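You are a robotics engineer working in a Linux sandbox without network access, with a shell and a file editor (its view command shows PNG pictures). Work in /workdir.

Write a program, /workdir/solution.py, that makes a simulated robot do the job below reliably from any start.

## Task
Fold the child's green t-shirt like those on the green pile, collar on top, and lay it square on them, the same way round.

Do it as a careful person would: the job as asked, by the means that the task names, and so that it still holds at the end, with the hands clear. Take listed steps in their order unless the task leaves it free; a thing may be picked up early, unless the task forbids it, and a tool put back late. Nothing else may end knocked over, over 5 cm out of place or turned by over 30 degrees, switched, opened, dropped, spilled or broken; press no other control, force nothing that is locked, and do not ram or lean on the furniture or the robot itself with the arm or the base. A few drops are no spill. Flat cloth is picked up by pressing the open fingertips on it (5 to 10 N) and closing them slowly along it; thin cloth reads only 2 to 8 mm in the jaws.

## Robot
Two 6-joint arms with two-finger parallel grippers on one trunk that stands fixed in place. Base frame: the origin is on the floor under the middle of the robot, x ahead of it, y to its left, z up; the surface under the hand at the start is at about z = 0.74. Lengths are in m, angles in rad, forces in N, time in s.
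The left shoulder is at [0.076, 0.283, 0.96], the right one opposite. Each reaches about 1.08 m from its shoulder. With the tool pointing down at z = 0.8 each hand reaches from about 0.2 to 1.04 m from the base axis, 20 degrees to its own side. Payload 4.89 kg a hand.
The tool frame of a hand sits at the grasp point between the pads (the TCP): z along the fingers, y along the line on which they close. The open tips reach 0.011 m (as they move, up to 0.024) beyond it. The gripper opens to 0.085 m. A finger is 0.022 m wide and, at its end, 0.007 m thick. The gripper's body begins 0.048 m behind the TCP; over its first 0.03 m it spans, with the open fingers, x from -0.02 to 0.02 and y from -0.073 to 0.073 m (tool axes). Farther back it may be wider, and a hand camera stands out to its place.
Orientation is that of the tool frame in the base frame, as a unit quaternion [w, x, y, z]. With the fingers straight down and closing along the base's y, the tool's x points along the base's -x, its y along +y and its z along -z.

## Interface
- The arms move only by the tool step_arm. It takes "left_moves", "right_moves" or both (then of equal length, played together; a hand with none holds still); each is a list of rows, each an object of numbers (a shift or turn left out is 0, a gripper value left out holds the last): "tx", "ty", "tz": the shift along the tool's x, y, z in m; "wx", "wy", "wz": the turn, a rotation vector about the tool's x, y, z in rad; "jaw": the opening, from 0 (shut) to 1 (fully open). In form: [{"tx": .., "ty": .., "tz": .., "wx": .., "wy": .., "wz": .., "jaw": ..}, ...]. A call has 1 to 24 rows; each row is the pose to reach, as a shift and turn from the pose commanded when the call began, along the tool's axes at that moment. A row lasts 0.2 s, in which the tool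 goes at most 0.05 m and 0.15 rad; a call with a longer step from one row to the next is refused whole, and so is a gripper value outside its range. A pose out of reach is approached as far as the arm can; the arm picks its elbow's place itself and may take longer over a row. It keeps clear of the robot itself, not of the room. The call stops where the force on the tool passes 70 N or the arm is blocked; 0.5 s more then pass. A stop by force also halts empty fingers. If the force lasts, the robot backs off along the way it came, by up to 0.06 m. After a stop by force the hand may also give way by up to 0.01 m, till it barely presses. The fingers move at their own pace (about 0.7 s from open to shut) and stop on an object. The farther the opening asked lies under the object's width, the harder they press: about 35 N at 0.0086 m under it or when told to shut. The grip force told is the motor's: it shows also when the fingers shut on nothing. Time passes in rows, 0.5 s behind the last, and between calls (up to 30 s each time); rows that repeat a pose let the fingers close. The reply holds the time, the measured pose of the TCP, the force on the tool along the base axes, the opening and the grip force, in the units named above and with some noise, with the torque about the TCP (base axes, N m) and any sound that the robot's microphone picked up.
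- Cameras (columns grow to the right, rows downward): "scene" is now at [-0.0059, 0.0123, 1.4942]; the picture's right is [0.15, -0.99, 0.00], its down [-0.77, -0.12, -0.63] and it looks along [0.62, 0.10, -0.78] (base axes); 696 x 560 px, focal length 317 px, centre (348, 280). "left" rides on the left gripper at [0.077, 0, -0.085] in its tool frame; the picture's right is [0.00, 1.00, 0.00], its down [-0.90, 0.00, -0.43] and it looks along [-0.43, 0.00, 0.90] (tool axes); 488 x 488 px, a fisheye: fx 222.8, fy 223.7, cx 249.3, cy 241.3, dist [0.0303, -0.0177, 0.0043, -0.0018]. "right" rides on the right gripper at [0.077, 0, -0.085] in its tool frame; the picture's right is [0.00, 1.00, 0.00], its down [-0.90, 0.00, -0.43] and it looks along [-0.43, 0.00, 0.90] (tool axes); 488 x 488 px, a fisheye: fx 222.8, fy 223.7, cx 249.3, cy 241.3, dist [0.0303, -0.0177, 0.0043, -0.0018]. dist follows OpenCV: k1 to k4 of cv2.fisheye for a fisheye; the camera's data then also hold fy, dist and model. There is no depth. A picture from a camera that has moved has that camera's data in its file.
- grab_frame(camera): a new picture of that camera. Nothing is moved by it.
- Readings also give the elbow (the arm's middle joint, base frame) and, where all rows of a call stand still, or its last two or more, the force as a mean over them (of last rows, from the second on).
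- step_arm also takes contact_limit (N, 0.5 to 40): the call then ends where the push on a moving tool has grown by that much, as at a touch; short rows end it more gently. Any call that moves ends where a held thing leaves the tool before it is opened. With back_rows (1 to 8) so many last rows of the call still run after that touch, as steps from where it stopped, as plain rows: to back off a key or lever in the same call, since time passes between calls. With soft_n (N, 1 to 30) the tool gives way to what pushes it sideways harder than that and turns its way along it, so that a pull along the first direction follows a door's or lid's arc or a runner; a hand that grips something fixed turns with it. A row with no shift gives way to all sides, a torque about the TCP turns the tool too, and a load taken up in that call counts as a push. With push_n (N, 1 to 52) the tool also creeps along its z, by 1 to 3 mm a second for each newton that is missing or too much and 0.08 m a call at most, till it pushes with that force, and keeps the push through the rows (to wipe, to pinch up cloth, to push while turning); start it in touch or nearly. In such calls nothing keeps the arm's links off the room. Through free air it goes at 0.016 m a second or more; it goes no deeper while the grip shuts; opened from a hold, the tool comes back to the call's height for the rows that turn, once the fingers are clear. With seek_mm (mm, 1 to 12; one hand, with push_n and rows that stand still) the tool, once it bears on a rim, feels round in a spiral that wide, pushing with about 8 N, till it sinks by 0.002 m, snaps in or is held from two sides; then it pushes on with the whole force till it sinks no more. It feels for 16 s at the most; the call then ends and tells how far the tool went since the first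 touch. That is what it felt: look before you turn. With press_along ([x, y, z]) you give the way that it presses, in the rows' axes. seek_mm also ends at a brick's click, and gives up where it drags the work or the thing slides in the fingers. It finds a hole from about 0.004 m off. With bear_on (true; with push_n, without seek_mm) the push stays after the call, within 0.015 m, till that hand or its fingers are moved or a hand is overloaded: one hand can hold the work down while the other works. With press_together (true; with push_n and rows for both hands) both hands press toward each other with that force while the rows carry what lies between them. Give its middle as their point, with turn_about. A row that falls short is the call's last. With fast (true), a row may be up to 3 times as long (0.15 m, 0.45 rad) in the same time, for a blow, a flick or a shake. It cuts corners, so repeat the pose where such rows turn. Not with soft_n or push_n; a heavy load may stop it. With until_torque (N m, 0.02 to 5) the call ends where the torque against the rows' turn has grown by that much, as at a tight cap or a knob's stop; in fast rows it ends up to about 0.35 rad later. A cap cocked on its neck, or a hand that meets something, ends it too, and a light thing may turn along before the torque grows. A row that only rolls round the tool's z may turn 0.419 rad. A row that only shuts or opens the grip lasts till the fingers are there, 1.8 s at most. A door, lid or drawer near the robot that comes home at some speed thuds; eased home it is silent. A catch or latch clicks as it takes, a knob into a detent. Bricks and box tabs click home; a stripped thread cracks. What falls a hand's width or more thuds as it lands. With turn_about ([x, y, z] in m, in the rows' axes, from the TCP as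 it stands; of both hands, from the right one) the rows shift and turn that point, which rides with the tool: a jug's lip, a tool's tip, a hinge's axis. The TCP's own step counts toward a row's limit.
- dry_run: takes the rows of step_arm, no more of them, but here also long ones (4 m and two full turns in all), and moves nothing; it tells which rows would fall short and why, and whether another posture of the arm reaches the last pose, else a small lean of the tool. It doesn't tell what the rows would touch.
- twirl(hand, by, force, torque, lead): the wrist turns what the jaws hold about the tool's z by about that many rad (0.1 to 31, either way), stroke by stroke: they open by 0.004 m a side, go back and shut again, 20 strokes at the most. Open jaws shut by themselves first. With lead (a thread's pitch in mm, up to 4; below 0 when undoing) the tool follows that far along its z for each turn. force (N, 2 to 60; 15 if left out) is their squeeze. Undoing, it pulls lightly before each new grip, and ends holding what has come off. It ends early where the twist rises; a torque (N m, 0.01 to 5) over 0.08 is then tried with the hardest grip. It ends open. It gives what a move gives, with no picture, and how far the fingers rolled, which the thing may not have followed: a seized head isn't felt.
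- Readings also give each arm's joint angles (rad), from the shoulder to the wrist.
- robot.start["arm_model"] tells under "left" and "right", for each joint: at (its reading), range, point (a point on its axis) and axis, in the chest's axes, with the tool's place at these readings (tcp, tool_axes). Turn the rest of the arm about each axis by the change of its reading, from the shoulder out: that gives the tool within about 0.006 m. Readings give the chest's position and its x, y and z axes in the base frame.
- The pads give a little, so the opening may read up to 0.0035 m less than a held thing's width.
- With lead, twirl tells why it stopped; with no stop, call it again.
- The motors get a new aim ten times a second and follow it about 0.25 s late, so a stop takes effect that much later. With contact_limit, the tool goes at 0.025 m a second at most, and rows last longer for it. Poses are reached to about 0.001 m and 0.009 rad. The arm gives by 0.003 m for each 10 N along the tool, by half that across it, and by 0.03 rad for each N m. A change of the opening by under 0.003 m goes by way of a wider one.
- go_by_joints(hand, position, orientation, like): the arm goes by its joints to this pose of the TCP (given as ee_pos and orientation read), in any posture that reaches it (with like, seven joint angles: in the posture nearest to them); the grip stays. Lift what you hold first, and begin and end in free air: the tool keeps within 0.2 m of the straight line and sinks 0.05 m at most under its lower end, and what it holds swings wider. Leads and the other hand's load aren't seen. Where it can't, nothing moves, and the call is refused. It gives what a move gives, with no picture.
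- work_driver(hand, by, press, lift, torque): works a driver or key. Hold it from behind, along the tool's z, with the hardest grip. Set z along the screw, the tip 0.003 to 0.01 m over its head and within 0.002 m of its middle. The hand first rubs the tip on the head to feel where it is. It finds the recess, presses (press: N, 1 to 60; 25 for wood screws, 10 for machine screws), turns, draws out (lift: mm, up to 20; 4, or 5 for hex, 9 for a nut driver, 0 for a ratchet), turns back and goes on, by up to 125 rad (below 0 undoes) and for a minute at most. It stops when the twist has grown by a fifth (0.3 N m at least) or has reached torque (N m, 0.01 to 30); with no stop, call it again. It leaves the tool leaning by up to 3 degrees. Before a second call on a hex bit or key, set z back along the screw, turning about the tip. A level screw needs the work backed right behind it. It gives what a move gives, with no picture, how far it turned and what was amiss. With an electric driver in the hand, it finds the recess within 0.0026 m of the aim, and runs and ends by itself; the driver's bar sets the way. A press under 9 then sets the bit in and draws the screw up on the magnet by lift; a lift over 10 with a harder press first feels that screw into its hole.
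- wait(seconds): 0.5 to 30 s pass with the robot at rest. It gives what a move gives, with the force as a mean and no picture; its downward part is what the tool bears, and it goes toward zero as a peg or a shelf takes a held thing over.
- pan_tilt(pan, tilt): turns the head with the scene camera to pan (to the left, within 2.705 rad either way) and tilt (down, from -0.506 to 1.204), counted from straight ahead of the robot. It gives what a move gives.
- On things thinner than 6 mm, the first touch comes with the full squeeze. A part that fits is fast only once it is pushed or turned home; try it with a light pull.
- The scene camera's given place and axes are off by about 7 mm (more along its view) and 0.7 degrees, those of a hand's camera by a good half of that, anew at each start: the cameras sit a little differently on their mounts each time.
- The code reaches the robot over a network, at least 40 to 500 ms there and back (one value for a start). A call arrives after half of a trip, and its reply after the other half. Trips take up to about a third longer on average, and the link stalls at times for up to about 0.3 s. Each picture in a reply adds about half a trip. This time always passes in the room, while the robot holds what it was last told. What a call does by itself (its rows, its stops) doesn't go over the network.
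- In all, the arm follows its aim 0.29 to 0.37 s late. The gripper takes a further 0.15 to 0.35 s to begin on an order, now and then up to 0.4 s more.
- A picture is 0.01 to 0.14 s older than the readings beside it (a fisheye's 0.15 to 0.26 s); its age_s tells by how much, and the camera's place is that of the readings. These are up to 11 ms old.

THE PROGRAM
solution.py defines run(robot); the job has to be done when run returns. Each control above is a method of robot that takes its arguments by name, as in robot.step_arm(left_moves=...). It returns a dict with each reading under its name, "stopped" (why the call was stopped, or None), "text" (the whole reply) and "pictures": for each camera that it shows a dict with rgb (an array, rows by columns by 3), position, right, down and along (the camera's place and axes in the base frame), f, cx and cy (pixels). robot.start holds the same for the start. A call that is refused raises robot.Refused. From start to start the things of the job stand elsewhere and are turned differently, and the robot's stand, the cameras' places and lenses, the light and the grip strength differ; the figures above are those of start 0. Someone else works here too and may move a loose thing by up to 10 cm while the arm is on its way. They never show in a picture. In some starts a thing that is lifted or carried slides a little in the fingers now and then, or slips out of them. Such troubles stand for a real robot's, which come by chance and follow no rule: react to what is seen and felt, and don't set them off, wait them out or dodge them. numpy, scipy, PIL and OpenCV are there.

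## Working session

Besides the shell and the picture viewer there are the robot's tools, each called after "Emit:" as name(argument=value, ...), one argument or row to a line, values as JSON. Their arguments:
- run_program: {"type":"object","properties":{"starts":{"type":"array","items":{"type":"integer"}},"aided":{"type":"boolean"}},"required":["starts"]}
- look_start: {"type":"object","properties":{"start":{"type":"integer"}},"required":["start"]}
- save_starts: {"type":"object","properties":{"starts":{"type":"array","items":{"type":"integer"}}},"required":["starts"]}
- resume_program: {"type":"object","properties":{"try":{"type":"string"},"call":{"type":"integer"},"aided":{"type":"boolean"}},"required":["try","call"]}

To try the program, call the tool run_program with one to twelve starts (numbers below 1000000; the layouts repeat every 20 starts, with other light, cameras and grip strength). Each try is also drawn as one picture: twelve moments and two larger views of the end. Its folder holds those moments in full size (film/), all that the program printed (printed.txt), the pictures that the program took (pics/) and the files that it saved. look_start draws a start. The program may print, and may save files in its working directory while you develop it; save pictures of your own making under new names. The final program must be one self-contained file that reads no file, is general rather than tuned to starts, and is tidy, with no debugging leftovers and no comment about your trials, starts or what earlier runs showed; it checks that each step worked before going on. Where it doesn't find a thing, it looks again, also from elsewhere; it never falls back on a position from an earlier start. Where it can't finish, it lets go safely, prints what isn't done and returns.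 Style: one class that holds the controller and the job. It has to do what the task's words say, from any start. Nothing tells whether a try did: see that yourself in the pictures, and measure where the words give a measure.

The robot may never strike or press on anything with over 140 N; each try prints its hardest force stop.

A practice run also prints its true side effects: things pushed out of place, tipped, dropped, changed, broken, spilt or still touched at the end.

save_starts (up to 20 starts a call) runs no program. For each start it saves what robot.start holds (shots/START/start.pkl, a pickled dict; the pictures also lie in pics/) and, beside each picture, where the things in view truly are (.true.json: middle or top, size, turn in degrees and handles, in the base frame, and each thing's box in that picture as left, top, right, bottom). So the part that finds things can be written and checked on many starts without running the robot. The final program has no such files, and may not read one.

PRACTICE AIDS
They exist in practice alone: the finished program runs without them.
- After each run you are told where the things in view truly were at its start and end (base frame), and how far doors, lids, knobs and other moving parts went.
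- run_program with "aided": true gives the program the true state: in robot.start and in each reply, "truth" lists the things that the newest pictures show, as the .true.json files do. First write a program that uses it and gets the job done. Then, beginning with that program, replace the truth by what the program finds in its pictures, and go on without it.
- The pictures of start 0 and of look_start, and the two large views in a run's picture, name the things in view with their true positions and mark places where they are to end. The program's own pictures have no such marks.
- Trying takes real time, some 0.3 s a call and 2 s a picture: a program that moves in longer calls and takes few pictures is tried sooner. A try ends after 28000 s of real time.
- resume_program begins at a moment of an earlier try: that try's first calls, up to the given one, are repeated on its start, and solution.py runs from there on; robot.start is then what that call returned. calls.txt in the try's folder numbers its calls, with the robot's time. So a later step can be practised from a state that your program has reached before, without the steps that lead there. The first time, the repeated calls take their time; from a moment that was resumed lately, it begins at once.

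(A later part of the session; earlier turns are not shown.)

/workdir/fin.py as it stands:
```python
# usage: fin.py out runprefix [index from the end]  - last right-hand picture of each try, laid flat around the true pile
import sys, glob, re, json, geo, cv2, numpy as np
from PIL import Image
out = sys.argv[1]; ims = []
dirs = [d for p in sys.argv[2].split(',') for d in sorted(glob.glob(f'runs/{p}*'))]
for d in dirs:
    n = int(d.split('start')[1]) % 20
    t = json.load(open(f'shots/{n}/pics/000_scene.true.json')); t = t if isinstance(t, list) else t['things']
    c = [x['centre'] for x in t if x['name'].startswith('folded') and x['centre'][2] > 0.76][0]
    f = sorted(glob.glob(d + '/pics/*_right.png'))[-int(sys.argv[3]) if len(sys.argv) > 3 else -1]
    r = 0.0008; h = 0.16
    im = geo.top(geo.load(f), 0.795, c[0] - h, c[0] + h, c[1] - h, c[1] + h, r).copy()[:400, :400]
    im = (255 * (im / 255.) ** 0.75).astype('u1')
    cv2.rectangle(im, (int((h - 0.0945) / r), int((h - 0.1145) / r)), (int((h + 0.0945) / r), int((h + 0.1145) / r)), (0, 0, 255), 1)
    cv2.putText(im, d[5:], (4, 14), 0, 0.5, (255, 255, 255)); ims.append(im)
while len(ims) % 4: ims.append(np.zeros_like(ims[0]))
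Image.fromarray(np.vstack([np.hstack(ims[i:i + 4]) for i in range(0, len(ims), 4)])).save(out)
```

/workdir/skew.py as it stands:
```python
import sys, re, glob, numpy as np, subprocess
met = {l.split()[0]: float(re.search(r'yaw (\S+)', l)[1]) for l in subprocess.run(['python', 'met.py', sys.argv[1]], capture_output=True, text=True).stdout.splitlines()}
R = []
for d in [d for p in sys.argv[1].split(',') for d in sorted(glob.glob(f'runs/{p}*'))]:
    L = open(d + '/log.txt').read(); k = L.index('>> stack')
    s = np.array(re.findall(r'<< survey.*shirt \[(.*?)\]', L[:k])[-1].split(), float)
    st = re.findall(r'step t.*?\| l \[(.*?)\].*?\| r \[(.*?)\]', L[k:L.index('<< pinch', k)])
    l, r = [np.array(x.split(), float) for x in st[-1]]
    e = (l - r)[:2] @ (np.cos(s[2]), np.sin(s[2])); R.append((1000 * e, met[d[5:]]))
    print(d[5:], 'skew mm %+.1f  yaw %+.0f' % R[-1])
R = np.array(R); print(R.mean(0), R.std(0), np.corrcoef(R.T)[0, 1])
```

```bash
cd /workdir; python skew.py 028; python met.py 028; python est.py 028 | tail -14; python fin.py pics/f028.png 028; grep -l "Not done" runs/028*/log.txt; grep -e "<<" -e ">>" -e dry runs/028_start352/log.txt | grep -v -e "<< fit" -e misfit | cut -c1-200
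```

```text
028_start284 skew mm -0.3  yaw +2
028_start341 skew mm +0.0  yaw -3
028_start342 skew mm -0.3  yaw +1
028_start346 skew mm -0.1  yaw +0
028_start347 skew mm -1.9  yaw +0
028_start349 skew mm -1.2  yaw +2
028_start350 skew mm -2.0  yaw +1
028_start351 skew mm -1.6  yaw +0
028_start352 skew mm -1.4  yaw +0
028_start353 skew mm +1.2  yaw -1
028_start355 skew mm -0.1  yaw -2
028_start358 skew mm +1.2  yaw +2
[-0.52404871  0.16666667] [1.03462009 1.5184056 ] -0.14830896320672046
028_start284 size 0.212 x 0.214 ratio 0.97 1.16 area 1.01 off +0.003 -0.001 yaw +2
028_start341 size 0.212 x 0.180 ratio 0.99 0.99 area 0.93 off +0.003 +0.003 yaw -3
028_start342 size 0.226 x 0.194 ratio 1.04 1.07 area 1.03 off +0.010 -0.002 yaw +1
028_start346 size 0.220 x 0.184 ratio 1.01 0.99 area 0.97 off -0.001 +0.003 yaw +0
028_start347 size 0.218 x 0.192 ratio 1.01 1.05 area 0.98 off +0.005 +0.009 yaw +0
028_start349 size 0.228 x 0.194 ratio 1.03 1.04 area 1.02 off +0.009 -0.002 yaw +2
028_start350 size 0.218 x 0.198 ratio 1.00 1.08 area 1.00 off +0.006 -0.001 yaw +1
028_start351 size 0.220 x 0.184 ratio 1.00 0.99 area 0.95 off +0.002 +0.001 yaw +0
028_start352 size 0.212 x 0.178 ratio 0.99 0.97 area 0.94 off +0.005 -0.001 yaw +0
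028_start353 size 0.214 x 0.178 ratio 0.98 0.98 area 0.94 off +0.004 -0.002 yaw -1
028_start355 size 0.212 x 0.186 ratio 0.98 1.02 area 0.97 off +0.004 +0.006 yaw -2
028_start358 size 0.238 x 0.192 ratio 1.10 1.05 area 1.05 off +0.017 +0.001 yaw +2
028_start284 hem v +0.0025 mid v +0.0014 u -0.0031 yaw -0.005 | pile -0.0002 +0.0013 yaw 0.038 size 0.212 0.179 top 0.780
028_start341 hem v -0.0005 mid v +0.0010 u +0.0024 yaw +0.007 | pile -0.0028 +0.0017 yaw 0.039 size 0.213 0.179 top 0.774
028_start342 hem v +0.0016 mid v +0.0005 u -0.0018 yaw -0.005 | pile -0.0036 +0.0002 yaw 0.039 size 0.216 0.182 top 0.774
028_start346 hem v +0.0000 mid v -0.0001 u -0.0027 yaw -0.001 | pile -0.0050 +0.0005 yaw 0.042 size 0.214 0.179 top 0.781
028_start347 hem v -0.0005 mid v +0.0003 u +0.0013 yaw +0.004 | pile -0.0034 +0.0026 yaw 0.044 size 0.213 0.179 top 0.776
028_start349 hem v +0.0009 mid v +0.0003 u +0.0026 yaw -0.002 | pile -0.0009 +0.0000 yaw 0.043 size 0.214 0.182 top 0.781
028_start350 hem v +0.0017 mid v +0.0014 u +0.0005 yaw -0.001 | pile -0.0038 -0.0002 yaw 0.044 size 0.212 0.178 top 0.779
028_start351 hem v +0.0012 mid v +0.0001 u -0.0008 yaw -0.005 | pile -0.0035 +0.0018 yaw 0.027 size 0.210 0.177 top 0.785
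028_start352 hem v -0.0009 mid v -0.0018 u -0.0023 yaw -0.004 | pile -0.0010 +0.0020 yaw 0.000 size 0.214 0.180 top 0.773
028_start353 hem v +0.0017 mid v -0.0004 u -0.0002 yaw -0.009 | pile -0.0023 +0.0024 yaw 0.031 size 0.211 0.178 top 0.779
028_start355 hem v +0.0005 mid v -0.0013 u +0.0025 yaw -0.008 | pile -0.0032 +0.0005 yaw 0.038 size 0.214 0.180 top 0.774
028_start358 hem v +0.0016 mid v +0.0011 u +0.0045 yaw -0.002 | pile -0.0012 +0.0014 yaw 0.032 size 0.214 0.180 top 0.774
[ 0.0008  0.0002  0.0002 -0.0026 -0.0026  0.0012  0.035   0.2131  0.1793  0.7775]
[0.001  0.001  0.0023 0.0043 0.0014 0.0009 0.0118 0.0015 0.0015 0.0034]
>> first_look []
   #6 dry every row is in reach
   #11 dry every row is in reach
   #17 dry every row is in reach
   #22 dry every row is in reach
<< learn_shirt -> True
<< measure_pile -> True
<< first_look -> None shirt [ 0.2247 -0.0015  0.0438] set() pile [ 0.349 -0.448  0.   ] [0.214 0.18 ] 0.7734168617329301
>> tuck [1]
   #26 dry every row is in reach
<< shirt_still_there -> True
<< pinch -> True
<< tuck -> None shirt [ 0.2247 -0.0015  0.0438] set() pile [ 0.349 -0.448  0.   ] [0.214 0.18 ] 0.7734168617329301
>> survey []
   #36 dry every row is in reach
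<< survey -> True shirt [0.2239 0.005  0.0352] {1} pile [ 0.348  -0.448  -0.0001] [0.214 0.18 ] 0.7734168617329301
>> tuck [-1]
   #41 dry every row is in reach
<< shirt_still_there -> True
<< pinch -> True
<< tuck -> None shirt [0.2239 0.005  0.0352] {1} pile [ 0.348  -0.448  -0.0001] [0.214 0.18 ] 0.7734168617329301
>> survey []
   #51 dry every row is in reach
<< survey -> True shirt [0.223  0.0056 0.0404] {1, -1} pile [ 0.348  -0.448  -0.0001] [0.214 0.18 ] 0.7734168617329301
>> stack []
<< shirt_still_there -> True
<< pinch -> True
   #63 dry every row is in reach
   #64 dry every row is in reach
<< pile_moved -> False
<< stack -> True shirt [0.223  0.0056 0.0404] {1, -1} pile [ 0.348  -0.448  -0.0001] [0.214 0.18 ] 0.7734168617329301
>> inspect []
   #71 dry every row is in reach
   #76 dry every row is in reach
<< measure_pile -> True
<< inspect -> None shirt [0.223  0.0056 0.0404] {1, -1} pile [ 0.355 -0.446  0.   ] [0.202 0.168] 0.8060406767318653
```

View /workdir/pics/f028.png

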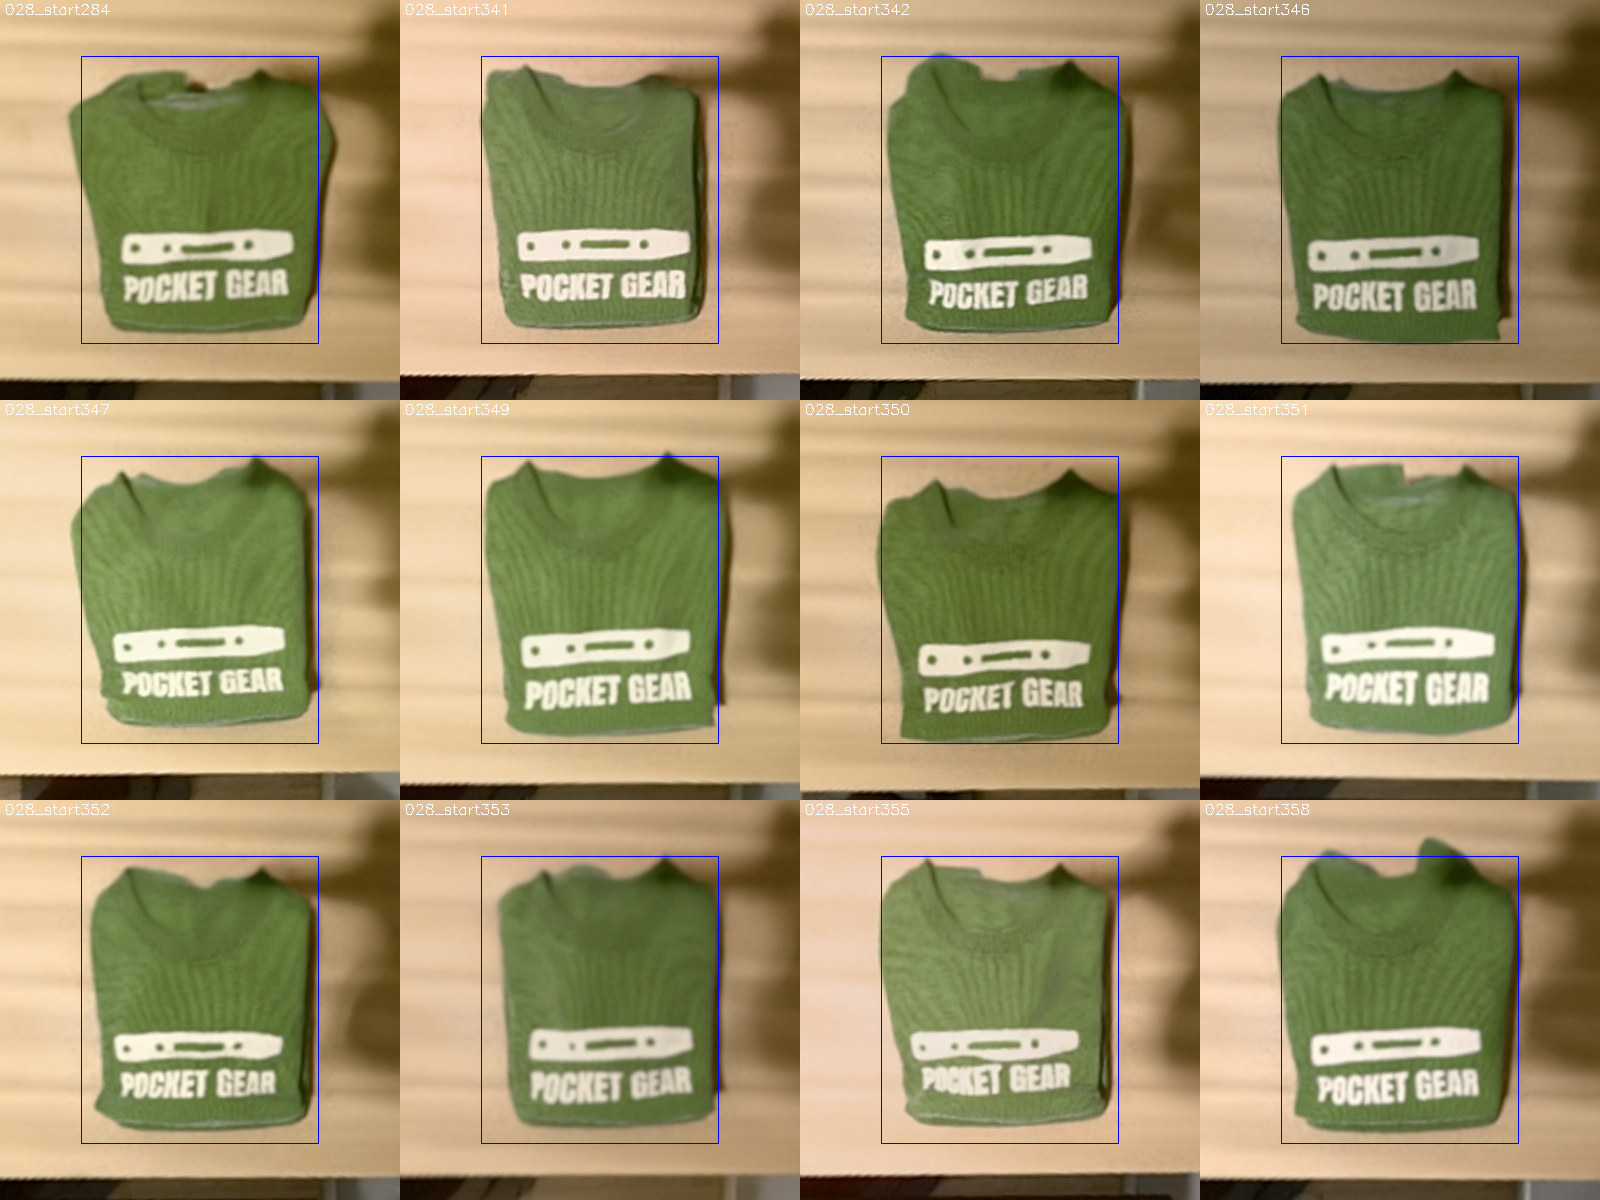

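```bash
cd /workdir && wc main.py && cat -n main.py | sed -n 1,330p
```

```text
  667  3898 34491 main.py
     1	"""Fold a T-shirt that lies face up and lay it on the pile of folded ones.
     2	
     3	Both hands pinch the shirt along a fold line, lift it until the cloth on either side hangs,
     4	and lay it down so that one part ends beneath the other. That tucks each side under, and
     5	then the lower half, which is laid straight onto the pile.
     6	
     7	A place is (x, y, yaw) on the table. In the place of a shirt, u runs toward the collar and
     8	v to the left. The flat shirt's place is the middle of its hem, the pile's is its centre.
     9	"""
    10	import itertools
    11	
    12	import cv2
    13	import numpy as np
    14	from scipy import ndimage, optimize
    15	from scipy.spatial.transform import Rotation
    16	
    17	HANDS = ("left", "right")
    18	SIGN = {"left": 1, "right": -1}
    19	UP = np.array([0.0, 0.0, 1.0])
    20	
    21	TABLE = 0.74                    # height of the table top
    22	TIP = 0.024                     # shut fingertips beyond the TCP
    23	CAMERA = np.array([0.077, 0.0, -0.085])     # hand camera in the tool frame
    24	QUARTER = 1.54                  # just under a quarter turn, so that two have a clear direction
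    25	BODY = 0.17                     # bulk of a gripper behind its fingertips
    26	APART = 0.118                   # least distance between two hands that work side by side
    27	SHOULDER_CLEAR = 0.335          # least x at which that bulk passes the other arm's shoulder
    28	APPROACH = (0.13, 0.03)         # heights over the table on the way down to a pinch
    29	TUCK_JAW = 0.5                  # opening from which a side of the shirt is pinched
    30	STACK_JAW = 0.6                 # opening from which the narrow shirt is pinched
    31	GATHER = 0.02                   # cloth that each finger sweeps up in a pinch
    32	PRESS = 7.0                     # push of the fingertips in a pinch
    33	HELD = 0.0018                   # least opening with cloth in the jaws
    34	ROLL = 0.008                    # a laid fold's edge lies so far inside its pinch line
    35	SPRING = 0.004                  # a side fold opens by this while the shirt hangs
    36	TAPER = 0.006                   # it runs inward by this toward the hem, where it opens most
    37	BEND = 0.009                    # length that the last fold takes up
    38	GRIP_INSET = 0.037              # the narrow shirt is held so far inside the pile's width
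    39	TURN_IN = 0.23                  # each grip on it turns inward by this, which keeps the flaps in
    40	
    41	VIEWPOINTS = np.array([(0.0, 0.0), (0.04, 0.07), (0.04, -0.07), (0.08, 0.0)])   # for looking again
    42	CELL = 0.002                    # grid of the top views
    43	TABLE_GRID = np.stack(np.meshgrid(np.arange(0.1, 1.1, CELL), np.arange(-0.9, 0.7, CELL),
    44	                                  indexing="ij"), -1)
    45	SHIRT_GRID = np.stack(np.meshgrid(np.arange(-0.2, 0.65, CELL),
    46	                                  np.arange(-200, 201) * CELL, indexing="ij"), -1)
    47	
    48	
    49	class ShirtFolder:
    50	    """The controller and the job. A step that cannot be done raises RuntimeError."""
    51	
    52	    def __init__(self, robot):
    53	        self.robot = robot
    54	        self.state = robot.start
    55	        self.mount = {hand: np.zeros(3) for hand in HANDS}      # camera errors in the tool frame
    56	        self.way_back = None    # poses that lead back to the last pinch
    57	        self.shirt = None       # place of the shirt
    58	        self.outline = None     # the flat shirt on SHIRT_GRID
    59	        self.motif = None       # its print on SHIRT_GRID
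    60	        self.lying = None       # the shirt as last seen, on TABLE_GRID
    61	        self.tucked = set()     # sides (+1 left, -1 right) that are folded under
    62	        self.pile = None        # place of the pile
    63	        self.pile_size = None   # its length and width
    64	        self.pile_top = None    # height of its top
    65	        self.pile_shape = None  # its green part on SHIRT_GRID
    66	
    67	    # ---------------------------------------------------------------- geometry
    68	
    69	    @staticmethod
    70	    def to_table(place, points):
    71	        c, s = np.cos(place[2]), np.sin(place[2])
    72	        return np.asarray(points) @ np.array([[c, s], [-s, c]]) + place[:2]
    73	
    74	    @staticmethod
    75	    def to_place(place, points):
    76	        c, s = np.cos(place[2]), np.sin(place[2])
    77	        return (np.asarray(points) - place[:2]) @ np.array([[c, -s], [s, c]])
    78	
    79	    def spot(self, place, u, v, z):
    80	        return np.append(self.to_table(place, (u, v)), z)
    81	
    82	    @staticmethod
    83	    def sample(image, grid, points):
    84	        """Values of an image that lies on a grid, at these points; 0 outside it."""
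    85	        index = np.moveaxis((points - grid[0, 0]) / CELL, -1, 0)
    86	        return ndimage.map_coordinates(np.asarray(image, np.float32), index, order=1)
    87	
    88	    @staticmethod
    89	    def depth_in(mask):
    90	        """Distance from the edge of a mask, positive inside."""
    91	        return CELL * (ndimage.distance_transform_edt(mask) - ndimage.distance_transform_edt(~mask))
    92	
    93	    @staticmethod
    94	    def pointing(yaw, pitch=0.0, splay=0.0, turn=0.0):
    95	        """Fingers down and closing across the heading yaw + turn.
    96	
    97	        Pitch leans the wrist along the heading yaw, splay leans it to the left of that.
    98	        """
    99	        return (Rotation.from_euler("ZYX", [yaw, pitch, -splay])
   100	                * Rotation.from_euler("z", turn) * Rotation.from_euler("y", np.pi))
   101	
   102	    # ------------------------------------------------------------------ motion
   103	
   104	    def pose(self, hand):
   105	        w, x, y, z = self.state[hand + "_orientation"]
   106	        return np.array(self.state[hand + "_ee_pos"]), Rotation.from_quat([x, y, z, w])
   107	
   108	    def rows(self, paths, jaws=None):
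   109	        """Poses in the base frame as the rows of one call."""
   110	        moves = {}
   111	        for hand, poses in paths.items():
   112	            origin, axes = self.pose(hand)
   113	            moves[hand + "_moves"] = rows = []
   114	            for i, (position, rotation) in enumerate(poses):
   115	                values = (*axes.inv().apply(position - origin), *(axes.inv() * rotation).as_rotvec())
   116	                rows.append(dict(zip(("tx", "ty", "tz", "wx", "wy", "wz"), map(float, values))))
   117	                if jaws is not None:
   118	                    rows[-1]["jaw"] = float(jaws[i])
   119	        return moves
   120	
   121	    def in_reach(self, paths):
   122	        return "every row is in reach" in self.robot.dry_run(**self.rows(paths))["text"]
   123	
   124	    def move(self, paths, step=0.045, jaw=None, **options):
   125	        """Take the hands through their poses together. Tells whether they got to the end."""
   126	        last = {hand: self.pose(hand) for hand in paths}
   127	        fine = {hand: [] for hand in paths}
   128	        for goals in zip(*paths.values()):
   129	            legs = {hand: (goal[0] - last[hand][0], (last[hand][1].inv() * goal[1]).as_rotvec())
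   130	                    for hand, goal in zip(paths, goals)}
   131	            count = max(max(np.linalg.norm(shift) / step, np.linalg.norm(turn) / 0.13)
   132	                        for shift, turn in legs.values())
   133	            for part in np.linspace(0, 1, int(count) + 2)[1:]:
   134	                for hand, (shift, turn) in legs.items():
   135	                    fine[hand].append((last[hand][0] + part * shift,
   136	                                       last[hand][1] * Rotation.from_rotvec(part * turn)))
   137	            last = dict(zip(paths, goals))
   138	        total = len(next(iter(fine.values())))
   139	        for chunk in np.array_split(np.arange(total), -(-total // 23)):
   140	            settled = [*chunk, chunk[-1]]
   141	            part = {hand: [poses[i] for i in settled] for hand, poses in fine.items()}
   142	            jaws = None if jaw is None else [jaw] * len(settled)
   143	            self.state = self.robot.step_arm(**self.rows(part, jaws), **options)
   144	            if self.state["stopped"] or any(
   145	                    np.linalg.norm(self.pose(hand)[0] - poses[-1][0]) > 0.025
   146	                    for hand, poses in part.items()):
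   147	                return False
   148	        return True
   149	
   150	    def drawn_back(self, distance):
   151	        poses = {hand: self.pose(hand) for hand in HANDS}
   152	        return {hand: [(position - distance * rotation.apply(UP), rotation)]
   153	                for hand, (position, rotation) in poses.items()}
   154	
   155	    def holding(self):
   156	        return [hand for hand in HANDS if HELD < self.state[hand + "_width"] < 0.018]
   157	
   158	    def let_go(self):
   159	        """Open just enough to free the cloth, and rise clear of it."""
   160	        if min(self.state[hand + "_width"] for hand in HANDS) < 0.02:
   161	            self.move(self.drawn_back(0.003), jaw=0.3)
   162	        if not self.move(self.drawn_back(0.1), step=0.03):
   163	            for hand in HANDS[::-1]:
   164	                position, rotation = self.pose(hand)
   165	                self.move({hand: [(position + (0.06, 0, 0.08), rotation)]}, step=0.03)
   166	
   167	    def carry(self, paths, step=0.03):
   168	        """Move with the cloth. Tells whether both hands got to the end with it."""
   169	        return self.move(paths, step, jaw=0) and len(self.holding()) == 2
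   170	
   171	    def put_back(self):
   172	        """Take what the hands still hold back to where it was pinched, and let go there."""
   173	        if self.holding():
   174	            self.move(self.way_back, step=0.03, jaw=0)
   175	        self.let_go()
   176	
   177	    # ------------------------------------------------------------------ vision
   178	
   179	    def picture(self, camera):
   180	        picture = self.robot.grab_frame(camera=camera)["pictures"][camera]
   181	        if camera in HANDS:
   182	            picture["position"] = picture["position"] + self.pose(camera)[1].apply(self.mount[camera])
   183	        return picture
   184	
   185	    @staticmethod
   186	    def top_view(picture, height=TABLE + 0.002):
   187	        """A picture laid on a level plane: masks of green cloth, other bright things, all seen.
   188	
   189	        Colours are judged against the wood of the table, which takes out the light's cast.
   190	        """
   191	        rays = np.dstack([TABLE_GRID, np.full(TABLE_GRID.shape[:2], height)]) - picture["position"]
   192	        x, y, z = (rays @ np.asarray(picture[axis]) for axis in ("right", "down", "along"))
   193	        if picture.get("model") == "fisheye":
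   194	            radius = np.hypot(x, y) + 1e-9
   195	            angle = np.minimum(np.arctan2(radius, z), 1.3)
   196	            bent = angle * np.polyval([*picture["dist"][::-1], 1.0], angle ** 2)
   197	            x, y = x * bent / radius, y * bent / radius
   198	            fingers = y > 0.1 + 0.7 * np.maximum(np.abs(x) - 0.5, 0)
   199	            seen = (angle < 1.1) & ~fingers
   200	        else:
   201	            seen = z > 0.05
   202	            x, y = x / np.maximum(z, 0.05), y / np.maximum(z, 0.05)
   203	        column = picture["cx"] + picture["f"] * x
   204	        row = picture["cy"] + picture.get("fy", picture["f"]) * y
   205	        rgb = cv2.GaussianBlur(np.asarray(picture["rgb"], np.float32), (0, 0), 0.7)
   206	        seen &= (column > 1) & (column < rgb.shape[1] - 2) & (row > 1) & (row < rgb.shape[0] - 2)
   207	        rgb = cv2.remap(rgb, column.astype(np.float32), row.astype(np.float32), cv2.INTER_LINEAR)
   208	        level = rgb[..., 1] + 1.0
   209	        red, blue = rgb[..., 0] / level, rgb[..., 2] / level
   210	        wood = seen & (red > 1.05) & (blue < 0.8) & (level > 60)
   211	        wood_red, wood_blue, wood_level = (
   212	            [np.median(part[wood]) for part in (red, blue, level)] if wood.any() else (1.2, 0.7, 150))
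   213	        red, blue = red / wood_red, blue / max(wood_blue, 0.65)
   214	        well_exposed = seen & (level > 12) & (rgb[..., 0] < 235)
   215	        cloth = well_exposed & (red < 0.84) & (red + blue < 1.83)
   216	        cloth = ndimage.binary_opening(cloth, np.ones((2, 2)))
   217	        other = seen & ~cloth & (level > 0.25 * wood_level)
   218	        return {"cloth": cloth, "other": other, "seen": seen, "eye": np.asarray(picture["position"])}
   219	
   220	    @staticmethod
   221	    def pieces(cloth):
   222	        """The separate pieces of cloth, largest first; those that barely touch are parted."""
   223	        solid = ndimage.binary_fill_holes(ndimage.binary_closing(cloth, np.ones((11, 11))))
   224	        cores, count = ndimage.label(ndimage.distance_transform_edt(solid) * CELL > 0.03)
   225	        if not count:
   226	            return []
   227	        distance, nearest = ndimage.distance_transform_edt(cores == 0, return_indices=True)
   228	        owner = cores[tuple(nearest)] * (solid & (distance * CELL < 0.075))
   229	        found = []
   230	        for label in range(1, count + 1):
   231	            parts, _ = ndimage.label(owner == label)
   232	            found.append(parts == parts[cores == label][0])
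   233	        return sorted(found, key=np.sum, reverse=True)
   234	
   235	    def piece_near(self, view, centre):
   236	        found = [(np.linalg.norm(TABLE_GRID[piece].mean(0) - centre), i, piece)
   237	                 for i, piece in enumerate(self.pieces(view["cloth"]))]
   238	        return min(found)[2] if found and min(found)[0] < 0.2 else None
   239	
   240	    @staticmethod
   241	    def print_on(view, piece):
   242	        """The print on a piece of cloth, or None."""
   243	        motif = ndimage.binary_erosion(piece, iterations=3) & ~view["cloth"]
   244	        groups, count = ndimage.label(ndimage.binary_dilation(motif, iterations=4))
   245	        if not count:
   246	            return None
   247	        motif &= groups == 1 + np.argmax(ndimage.sum(motif, groups, range(1, count + 1)))
   248	        return motif if motif.sum() * CELL ** 2 > 0.001 else None
   249	
   250	    @staticmethod
   251	    def wholly_seen(view, piece):
   252	        return view["seen"][ndimage.binary_dilation(piece, iterations=3)].all()
   253	
   254	    def spot_things(self, pictures):
   255	        """Rough centres of the shirt and of the pile, or None."""
   256	        views = [self.top_view(picture) for picture in pictures]
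   257	        found = self.pieces(np.any([view["cloth"] for view in views], axis=0))
   258	        white = np.any([view["other"] for view in views], axis=0)
   259	        printed = [piece for piece in found
   260	                   if (white & ndimage.binary_erosion(piece, iterations=10)).sum() * CELL ** 2 > 5e-4]
   261	        if len(printed) < 2 or printed[0].sum() * CELL ** 2 < 0.1:
   262	            return None
   263	        return [TABLE_GRID[piece].mean(0) for piece in printed[:2]]
   264	
   265	    def search(self):
   266	        """Rough centres of the shirt and of the pile, looking from elsewhere if need be."""
   267	        found = self.spot_things(self.state["pictures"].values())
   268	        for pan, spread in ((0.0, 0.3), (-0.4, 0.5), (0.4, 0.15)):
   269	            if found:
   270	                break
   271	            self.move({hand: [(np.array([0.55, SIGN[hand] * spread, 1.15]), self.pointing(0))]
   272	                       for hand in HANDS}, jaw=1)
   273	            self.state = self.robot.pan_tilt(pan=pan, tilt=0.95)
   274	            found = self.spot_things([self.picture(camera) for camera in ("scene", *HANDS)])
   275	        if not found:
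   276	            raise RuntimeError("the flat shirt and the pile were not both found")
   277	        return found
   278	
   279	    def hover(self, targets, rotations):
   280	        """Put the hands' cameras over points of the table, at a distance each, if in reach."""
   281	        paths = {hand: [(np.append(centre, TABLE) - rotation.apply(CAMERA + distance * UP), rotation)
   282	                        for rotation in rotations]
   283	                 for hand, (centre, distance) in targets.items()}
   284	        if not (self.in_reach(paths) and self.move(paths, jaw=1)):
   285	            return False
   286	        self.state = self.robot.wait(seconds=0.5)
   287	        return True
   288	
   289	    def look_over(self, targets):
   290	        if not any(self.hover(targets, [self.pointing(0, pitch)]) for pitch in (0.0, -0.25, -0.5, 0.25)):
   291	            raise RuntimeError("no pose was found from which to look")
   292	
   293	    def true_cameras(self, targets):
   294	        """Find how far the hands' cameras sit off: turned round, each errs the other way."""
   295	        seen = {hand: [] for hand in targets}
   296	        for turn in (QUARTER, -QUARTER):
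   297	            if not self.hover(targets, [self.pointing(0), self.pointing(0, turn=turn)]):
   298	                return
   299	            for hand, (centre, _) in targets.items():
   300	                view = self.top_view(self.picture(hand))
   301	                piece = self.piece_near(view, centre)
   302	                motif = None if piece is None else self.print_on(view, piece)
   303	                if motif is not None and self.wholly_seen(view, motif):
   304	                    seen[hand].append(np.append(TABLE_GRID[motif].mean(0), 0))
   305	        for hand, points in seen.items():
   306	            if len(points) == 2 and np.linalg.norm(points[0] - points[1]) < 0.04:
   307	                self.mount[hand] = self.pose(hand)[1].inv().apply(points[0] - points[1]) / 2
   308	
   309	    def learn_shirt(self, view, centre):
   310	        """Take place, outline and print from a view of the flat shirt."""
   311	        piece = self.piece_near(view, centre)
   312	        motif = None if piece is None else self.print_on(view, piece)
   313	        if motif is None or not self.wholly_seen(view, piece):
   314	            return False
   315	        points = TABLE_GRID[piece][::7]
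   316	        middle = points.mean(0)
   317	
   318	        def lopsided(yaw):
   319	            place = np.append(middle, yaw)
   320	            mirrored = self.to_table(place, self.to_place(place, points) * (1, -1))
   321	            return 1 - self.sample(piece, TABLE_GRID, mirrored).mean()
   322	
   323	        toward = TABLE_GRID[motif].mean(0) - middle
   324	        yaw = min(np.arctan2(toward[1], toward[0]) + np.arange(-0.4, 0.4, 0.004), key=lopsided)
   325	        if lopsided(yaw) > 0.04:
   326	            return False
   327	        place = np.append(middle, yaw)
   328	        u, v = self.to_place(place, TABLE_GRID[piece]).T
   329	        self.shirt = np.append(self.to_table(place, (u[np.abs(v) < 0.03].min(), 0)), yaw)
   330	        cells = self.to_table(self.shirt, SHIRT_GRID)
```

```bash
cd /workdir && cat -n main.py | sed -n '331,760p'
```

```text
   331	        outline = self.sample(piece, TABLE_GRID, cells)
   332	        self.outline = outline + outline[:, ::-1] > 1
   333	        self.motif = self.sample(motif, TABLE_GRID, cells) > 0.5
   334	        self.lying = piece
   335	        return True
   336	
   337	    def measure_pile(self, pictures, centre):
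   338	        """Take the pile's height from the parallax of its print, then its place and size."""
   339	        height = TABLE + 0.04
   340	        for _ in range(2):
   341	            views = [self.top_view(picture, height) for picture in pictures]
   342	            found = [self.piece_near(view, centre) for view in views]
   343	            if any(piece is None or not self.wholly_seen(view, piece)
   344	                   for view, piece in zip(views, found)):
   345	                return False
   346	            motifs = [self.print_on(view, piece) for view, piece in zip(views, found)]
   347	            if any(motif is None for motif in motifs):
   348	                return False
   349	            base, points = views[1]["eye"][:2] - views[0]["eye"][:2], TABLE_GRID[motifs[0]]
   350	            target = ndimage.gaussian_filter(motifs[1].astype(np.float32), 1.0)
   351	            parts = np.arange(-0.4, 0.3, 0.003)
   352	            match = self.sample(target, TABLE_GRID, points + parts[:, None, None] * base).mean(1)
   353	            part = parts[match.argmax()]
   354	            height += (views[0]["eye"][2] - height) * part / (part - 1)
   355	            if match.max() < 0.5 or not 0.005 < height - TABLE < 0.15:
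   356	                return False
   357	        piece, middle = found[0] & found[1], TABLE_GRID[motifs[0] | motifs[1]].mean(0)
   358	        toward = TABLE_GRID[piece].mean(0) - middle
   359	        _, _, angle = cv2.minAreaRect(TABLE_GRID[motifs[0] | motifs[1]].astype(np.float32))
   360	        yaw = max(np.radians(angle) + np.pi / 2 * np.arange(-3, 3),
   361	                  key=lambda a: toward @ (np.cos(a), np.sin(a)) - 1e-6 * abs(a))
   362	        local = self.to_place(np.append(middle, yaw), TABLE_GRID[piece])
   363	        low, high = np.percentile(local, (0.1, 99.9), axis=0)
   364	        self.pile = np.append(self.to_table(np.append(middle, yaw), (low + high) / 2), yaw)
   365	        self.pile_size, self.pile_top = high - low + 2 * CELL, height
   366	        self.pile_shape = self.sample(piece & views[0]["cloth"], TABLE_GRID,
   367	                                      self.to_table(self.pile, SHIRT_GRID)) > 0.5
   368	        return True
   369	
   370	    def fit(self, view, shape, guess, where=True):
   371	        """The place near the guess at which a shape on SHIRT_GRID best covers the green."""
   372	        green = (view["cloth"] * 1.0 - view["other"]) * where
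   373	        depth = self.depth_in(shape)
   374	        band = np.abs(depth) < 0.012
   375	        pivot = SHIRT_GRID[shape].mean(0)
   376	        points, signs = SHIRT_GRID[band] - pivot, np.sign(depth[band])
   377	        start = np.append(self.to_table(guess, pivot), guess[2])
   378	
   379	        rough = ndimage.gaussian_filter(green, 2.5)
   380	        shifts = np.mgrid[-0.13:0.131:0.01, -0.13:0.131:0.01].reshape(2, -1).T
   381	        every = max(1, len(points) // 600)
   382	        best = (-np.inf, start)
   383	        for turn in np.arange(-0.45, 0.46, 0.05):
   384	            laid = self.to_table(start + (0, 0, turn), points[::every])
   385	            scores = self.sample(rough, TABLE_GRID, laid + shifts[:, None]) @ signs[::every]
   386	            if scores.max() > best[0]:
   387	                best = (scores.max(), start + (*shifts[scores.argmax()], turn))
   388	
   389	        fine = ndimage.gaussian_filter(green, 1.0).astype(np.float32)
   390	        simplex = best[1] + np.vstack([np.zeros(3), np.diag([0.005, 0.005, 0.03])])
   391	        place = optimize.minimize(
   392	            lambda at: -self.sample(fine, TABLE_GRID, self.to_table(at, points)) @ signs / len(signs),
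   393	            best[1], method="Nelder-Mead",
   394	            options={"initial_simplex": simplex, "xatol": 3e-4, "fatol": 1e-4}).x
   395	        return np.append(self.to_table(place, -pivot), place[2])
   396	
   397	    def length(self):
   398	        return SHIRT_GRID[..., 0][self.outline].max()
   399	
   400	    def fold_line(self, u):
   401	        """How far from the shirt's middle its sides are pinched, at u from the hem."""
   402	        return self.pile_size[1] / 2 - SPRING - TAPER * (1 - u / self.length())
   403	
   404	    def shape(self, tucked):
   405	        """The shirt from above with these sides folded under, on SHIRT_GRID."""
   406	        shape = self.outline.copy()
   407	        for side in tucked:
   408	            shape &= side * SHIRT_GRID[..., 1] < self.fold_line(SHIRT_GRID[..., 0]) - ROLL
   409	        return shape
   410	
   411	    def top_edge(self, v):
   412	        """Distance from the hem to the top edge of the flat shirt."""
   413	        return SHIRT_GRID[..., 0][self.outline & (np.abs(SHIRT_GRID[..., 1] - v) < CELL)].max()
   414	
   415	    def misfit(self, piece, shape, place):
   416	        """Area by which a piece of cloth and a shape at this place clearly differ."""
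   417	        lying = self.sample(piece, TABLE_GRID, self.to_table(place, SHIRT_GRID)) > 0.5
   418	        depth = self.depth_in(shape)
   419	        return ((lying & (depth < -0.015)) | (~lying & (depth > 0.015))).sum() * CELL ** 2
   420	
   421	    def shirt_centre(self):
   422	        return self.to_table(self.shirt, SHIRT_GRID[self.outline].mean(0))
   423	
   424	    def look_at_both(self, shirt, pile):
   425	        """A top view around the first point, and two pictures around the second."""
   426	        self.look_over({"left": (shirt, 0.46), "right": (pile + (0, 0.1), 0.38)})
   427	        view, first = self.top_view(self.picture("left")), self.picture("right")
   428	        self.look_over({"right": (pile - (0, 0.02), 0.38)})
   429	        return view, [first, self.picture("right")]
   430	
   431	    def first_look(self):
   432	        """Learn the flat shirt and the pile from above."""
   433	        shirt, pile = self.search()
   434	        self.true_cameras({"left": (shirt, 0.46), "right": (pile + (0, 0.08), 0.38)})
   435	        for aside in VIEWPOINTS:
   436	            view, pictures = self.look_at_both(shirt + aside, pile + np.abs(aside) / 2)
   437	            if self.learn_shirt(view, shirt) and self.measure_pile(pictures, pile):
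   438	                return
   439	            self.state["pictures"] = {camera: self.picture(camera) for camera in ("scene", *HANDS)}
   440	            shirt, pile = self.search()
   441	        raise RuntimeError("the flat shirt and the pile could not be made out")
   442	
   443	    def survey(self, aside):
   444	        """Find where the shirt lies and which sides are under. Tells whether it lies neatly."""
   445	        centre = self.shirt_centre()
   446	        for _ in range(3):
   447	            self.look_over({"left": (centre + aside, 0.46), "right": (self.pile[:2], 0.38)})
   448	            view = self.top_view(self.picture("left"))
   449	            piece = self.piece_near(view, centre)
   450	            if piece is None:
   451	                centre = self.search()[0]
   452	            elif self.wholly_seen(view, piece):
   453	                break
   454	            else:
   455	                centre = TABLE_GRID[piece].mean(0)
   456	        else:
   457	            raise RuntimeError("the shirt is not in view")
   458	        guess = self.shirt + (*(TABLE_GRID[piece].mean(0) - self.shirt_centre()), 0)
   459	        readings = []
   460	        for tucked in ((), (1,), (-1,), (1, -1)):
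   461	            shape = self.shape(tucked)
   462	            place = self.fit(view, shape & ~self.motif, guess)
   463	            readings.append((self.misfit(piece, shape, place), tucked, place))
   464	        fault, tucked, self.shirt = min(readings, key=lambda reading: reading[0])
   465	        self.tucked, self.lying = set(tucked), piece
   466	        self.pile = self.fit(self.top_view(self.picture("right"), self.pile_top),
   467	                             self.pile_shape, self.pile)
   468	        return fault < 0.003
   469	
   470	    def shirt_still_there(self):
   471	        """Whether the hands, down on the shirt, see it where it was last seen from above."""
   472	        depth = self.depth_in(self.lying)
   473	        plain = self.sample(self.depth_in(self.motif) + 0.03, SHIRT_GRID,
   474	                            self.to_place(self.shirt, TABLE_GRID)) < 0
   475	        off_pile = np.any(np.abs(self.to_place(self.pile, TABLE_GRID)) > self.pile_size / 2 + 0.02, -1)
   476	        fault = 0
   477	        for hand in HANDS:
   478	            view = self.top_view(self.picture(hand))
   479	            foot, height = view["eye"][:2], view["eye"][2] - TABLE
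   480	            near = np.linalg.norm(TABLE_GRID - foot, axis=-1) < 0.27
   481	            green = TABLE_GRID[view["cloth"] & near & off_pile]
   482	            inside = [self.sample(depth, TABLE_GRID, foot + (green - foot) * (1 - rise / height))
   483	                      for rise in (0, 0.012, 0.024)]
   484	            fault += (np.max(inside, axis=0) < -0.016).sum()
   485	            fault += (view["other"] & near & plain & (depth > 0.018)).sum()
   486	        return fault * CELL ** 2 < 0.0006
   487	
   488	    # --------------------------------------------------------------------- job
   489	
   490	    def approach(self, grips, jaw):
   491	        """Come down over points of the table. The descent is a move of its own, to be exact."""
   492	        return all(self.move({hand: [(point + height * UP, rotation)]
   493	                              for hand, (point, rotation) in grips.items()}, jaw=jaw)
   494	                   for height in APPROACH)
   495	
   496	    def pinch(self, grips, sweep, jaw):
   497	        """Pinch up the cloth with both hands, which move by sweep as they shut."""
   498	        if self.approach(grips, jaw):
   499	            for _ in range(3):
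   500	                self.state = self.robot.step_arm(left_moves=[{}] * 5, right_moves=[{}] * 5,
   501	                                                 push_n=PRESS)
   502	                if all(self.state[hand + "_force"][2] > 0.4 * PRESS for hand in HANDS):
   503	                    break
   504	            if self.shirt_still_there():
   505	                parts = np.minimum(np.arange(1, 9) / 7, 1)
   506	                paths = {hand: [(self.pose(hand)[0] + part * sweep, self.pose(hand)[1])
   507	                                for part in parts] for hand in HANDS}
   508	                self.state = self.robot.step_arm(**self.rows(paths, jaw * (1 - parts)), push_n=PRESS)
   509	                self.way_back = {hand: [(self.pose(hand)[0] + 0.007 * UP, grips[hand][1])]
   510	                                 for hand in HANDS}
   511	                if len(self.holding()) == 2:
   512	                    return True
   513	        self.let_go()
   514	        return False
   515	
   516	    def tuck(self, side):
   517	        """Fold one side under. The hands end where they pinched, so the rest is not dragged."""
   518	        shoulder = self.fold_line(self.length())
   519	        swing = 2 * shoulder - 0.023
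   520	        stations = ((0.045, 0.04), (0.55 * swing, 0.1), (swing, 0.15), (swing - 0.005, 0.13),
   521	                    (0.07, 0.038), (GATHER, 0.009))
   522	        heading = np.append(np.zeros(2), self.shirt[2])
   523	        ends = (self.top_edge(shoulder) - 0.028, 0.025)
   524	        order = HANDS if self.to_table(self.shirt, (ends[0], side * 0.03))[1] > 0 else HANDS[::-1]
   525	        for lean, hands in itertools.product((0.0, 0.2, 0.35), (order, order[::-1])):
   526	            grips, paths, trial = {}, {}, {}
   527	            for hand, u, pitch in zip(hands, ends, (-lean, 0.0)):
   528	                rotation, line = self.pointing(self.shirt[2], pitch), self.fold_line(u)
   529	                u += TIP * np.sin(pitch)
   530	                grips[hand] = (self.spot(self.shirt, u, side * line, TABLE), rotation)
   531	                paths[hand] = [(self.spot(self.shirt, u, side * (line - inward), TABLE + TIP + rise),
   532	                                rotation) for inward, rise in stations]
   533	                descent = [(grips[hand][0] + height * UP, rotation) for height in APPROACH]
   534	                spare = self.spot(heading, 0.02 * (hand == hands[0]), 0, 0)
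   535	                trial[hand] = [(position + spare, rotation) for position, _ in descent + paths[hand]]
   536	            if self.in_reach(trial):
   537	                break
   538	        else:
   539	            raise RuntimeError("a side of the shirt is out of reach")
   540	        if self.pinch(grips, self.spot(heading, 0, -side * GATHER, 0), TUCK_JAW):
   541	            if self.carry(paths, step=0.025):
   542	                self.let_go()
   543	            else:
   544	                self.put_back()
   545	
   546	    def ridge(self, place, u, height, pitch=0.0, splays=(2 * TURN_IN, 0.0)):
   547	        """Poses of both hands on a fold across the shirt, with the fingertips at u and height."""
   548	        poses, v = {}, max(self.pile_size[1] / 2 - GRIP_INSET, APART / 2)
   549	        for hand, splay in zip(HANDS, splays):
   550	            rotation = self.pointing(place[2], pitch, splay, -SIGN[hand] * np.pi / 2)
   551	            tip = self.spot(place, u, SIGN[hand] * v, height)
   552	            poses[hand] = (tip - TIP * rotation.apply(UP), rotation)
   553	        return poses
   554	
   555	    @staticmethod
   556	    def chain(*stations):
   557	        return {hand: [station[hand] for station in stations] for hand in HANDS}
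   558	
   559	    def plan_drape(self, hang):
   560	        """Stations from hanging over the pile's far edge to lying at its near edge, or None.
   561	
   562	        The hands lean as little as lets them go a little beyond both ends and rise again.
   563	        """
   564	        far, near = 0.012 + self.pile_size[0] / 2, 0.034 - self.pile_size[0] / 2
   565	        way = [(far, hang + 0.045), *np.linspace((far, hang), (near + 0.025, 0.042), 4),
   566	               (near, 0.022)]
   567	        aside = self.pile - (0, 0.008, 0)
   568	        too_near = SHOULDER_CLEAR - self.spot(self.pile, near, 0, 0)[0]
   569	        least = np.arcsin(np.clip(too_near / BODY, -1, 0.75))
   570	
   571	        def stations(place, points, pitches, splay):
   572	            return [self.ridge(place, u, self.pile_top + rise, pitch, (splay, 0.0))
   573	                    for (u, rise), pitch in zip(points, pitches)]
   574	
   575	        def feasible(points, pitches, splay):
   576	            return self.in_reach(self.chain(*stations(aside, points, pitches, splay)))
   577	
   578	        for splay in 2 * TURN_IN + np.array([0.0, 0.15, 0.3, 0.45]):
   579	            first = next((pitch for pitch in (0.0, -0.25, -0.45, -0.6, -0.8)
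   580	                          if feasible([(far + 0.015, hang + 0.045)], [pitch], splay)), None)
   581	            if first is None:
   582	                continue
   583	            for last in (max(least, 0.0), max(least, -0.3), max(least, 0.0) + 0.2):
   584	                pitches = [first, *np.linspace(first, last, 4), last]
   585	                beyond = [(near - 0.008 + back * np.sin(last), 0.018 + back * np.cos(last))
   586	                          for back in (0.0, 0.1)]
   587	                if feasible(way + beyond, pitches + [last] * 2, splay):
   588	                    return stations(self.pile, way, pitches, splay)
   589	        return None
   590	
   591	    def pile_moved(self):
   592	        """Look past the hanging shirt at the pile, and take its new place if it has one."""
   593	        view = self.top_view(self.picture("right"), self.pile_top)
   594	        hands = self.to_place(self.pile, self.pose("right")[0][:2])[0]
   595	        before = self.to_place(self.pile, TABLE_GRID)[..., 0] < hands - 0.06
   596	        place = self.fit(view, self.pile_shape, self.pile, before)
   597	        if np.linalg.norm(place[:2] - self.pile[:2]) < 0.018 and abs(place[2] - self.pile[2]) < 0.08:
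   598	            return False
   599	        self.pile = place
   600	        return True
   601	
   602	    def drape(self, hang):
   603	        """Carry the hanging shirt to the pile and lay it from the far edge to the near one."""
   604	        for _ in range(3):
   605	            stations = self.plan_drape(hang)
   606	            if stations is None:
   607	                raise RuntimeError("the pile is out of reach")
   608	            if not self.carry(self.chain(stations[0])):
   609	                return False
   610	            if not self.pile_moved():
   611	                break
   612	        if not self.carry(self.chain(*stations[1:-1]), step=0.02):
   613	            return False
   614	        self.move(self.chain(stations[-1]), step=0.02, jaw=0, contact_limit=3)
   615	        return True
   616	
   617	    def stack(self):
   618	        """Lift the narrow shirt across its middle and lay it on the pile, lower half beneath."""
   619	        line = self.length() - self.pile_size[0] + BEND
   620	        hang = line - 0.016
   621	        grips = self.ridge(self.shirt, line, TABLE - TIP, splays=(TURN_IN, TURN_IN))
   622	        if not self.pinch(grips, np.zeros(3), STACK_JAW):
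   623	            return False
   624	        lifted = self.chain(self.ridge(self.shirt, line, self.pile_top + hang + 0.045))
   625	        if self.carry(lifted):
   626	            self.way_back = {hand: lifted[hand] + self.way_back[hand] for hand in HANDS}
   627	            if self.drape(hang):
   628	                self.let_go()
   629	                return True
   630	        self.put_back()
   631	        return False
   632	
   633	    def inspect(self):
   634	        """The pile has to look as before, only higher."""
   635	        place, size, top = self.pile, self.pile_size, self.pile_top
   636	        for aside in VIEWPOINTS:
   637	            _, pictures = self.look_at_both(self.shirt_centre(), place[:2] + np.abs(aside) / 2)
   638	            if self.measure_pile(pictures, place[:2]):
   639	                break
   640	        else:
   641	            raise RuntimeError("the shirt cannot be made out on the pile")
   642	        if self.pile_top < top + 0.005:
   643	            raise RuntimeError("the shirt does not lie on the pile")
   644	        if np.any(np.abs(self.pile_size - size) > 0.05):
   645	            raise RuntimeError("the shirt is not folded to the size of the others")
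   646	        if np.linalg.norm(self.pile[:2] - place[:2]) > 0.03 or np.cos(self.pile[2] - place[2]) < 0.98:
   647	            raise RuntimeError("the shirt does not lie square on the pile")
   648	
   649	    def run(self):
   650	        try:
   651	            self.first_look()
   652	            for _ in range(8):
   653	                if len(self.tucked) < 2:
   654	                    self.tuck(-1 if 1 in self.tucked else 1)
   655	                elif self.stack():
   656	                    self.inspect()
   657	                    return
   658	                if not any(self.survey(aside) for aside in VIEWPOINTS):
   659	                    raise RuntimeError("the shirt is rumpled")
   660	            raise RuntimeError("the shirt could not be folded")
   661	        except (RuntimeError, self.robot.Refused) as trouble:
   662	            print(f"Not done: laying the shirt folded and square on the pile ({trouble}).")
   663	            self.put_back()
   664	
   665	
   666	def run(robot):
   667	    ShirtFolder(robot).run()
```

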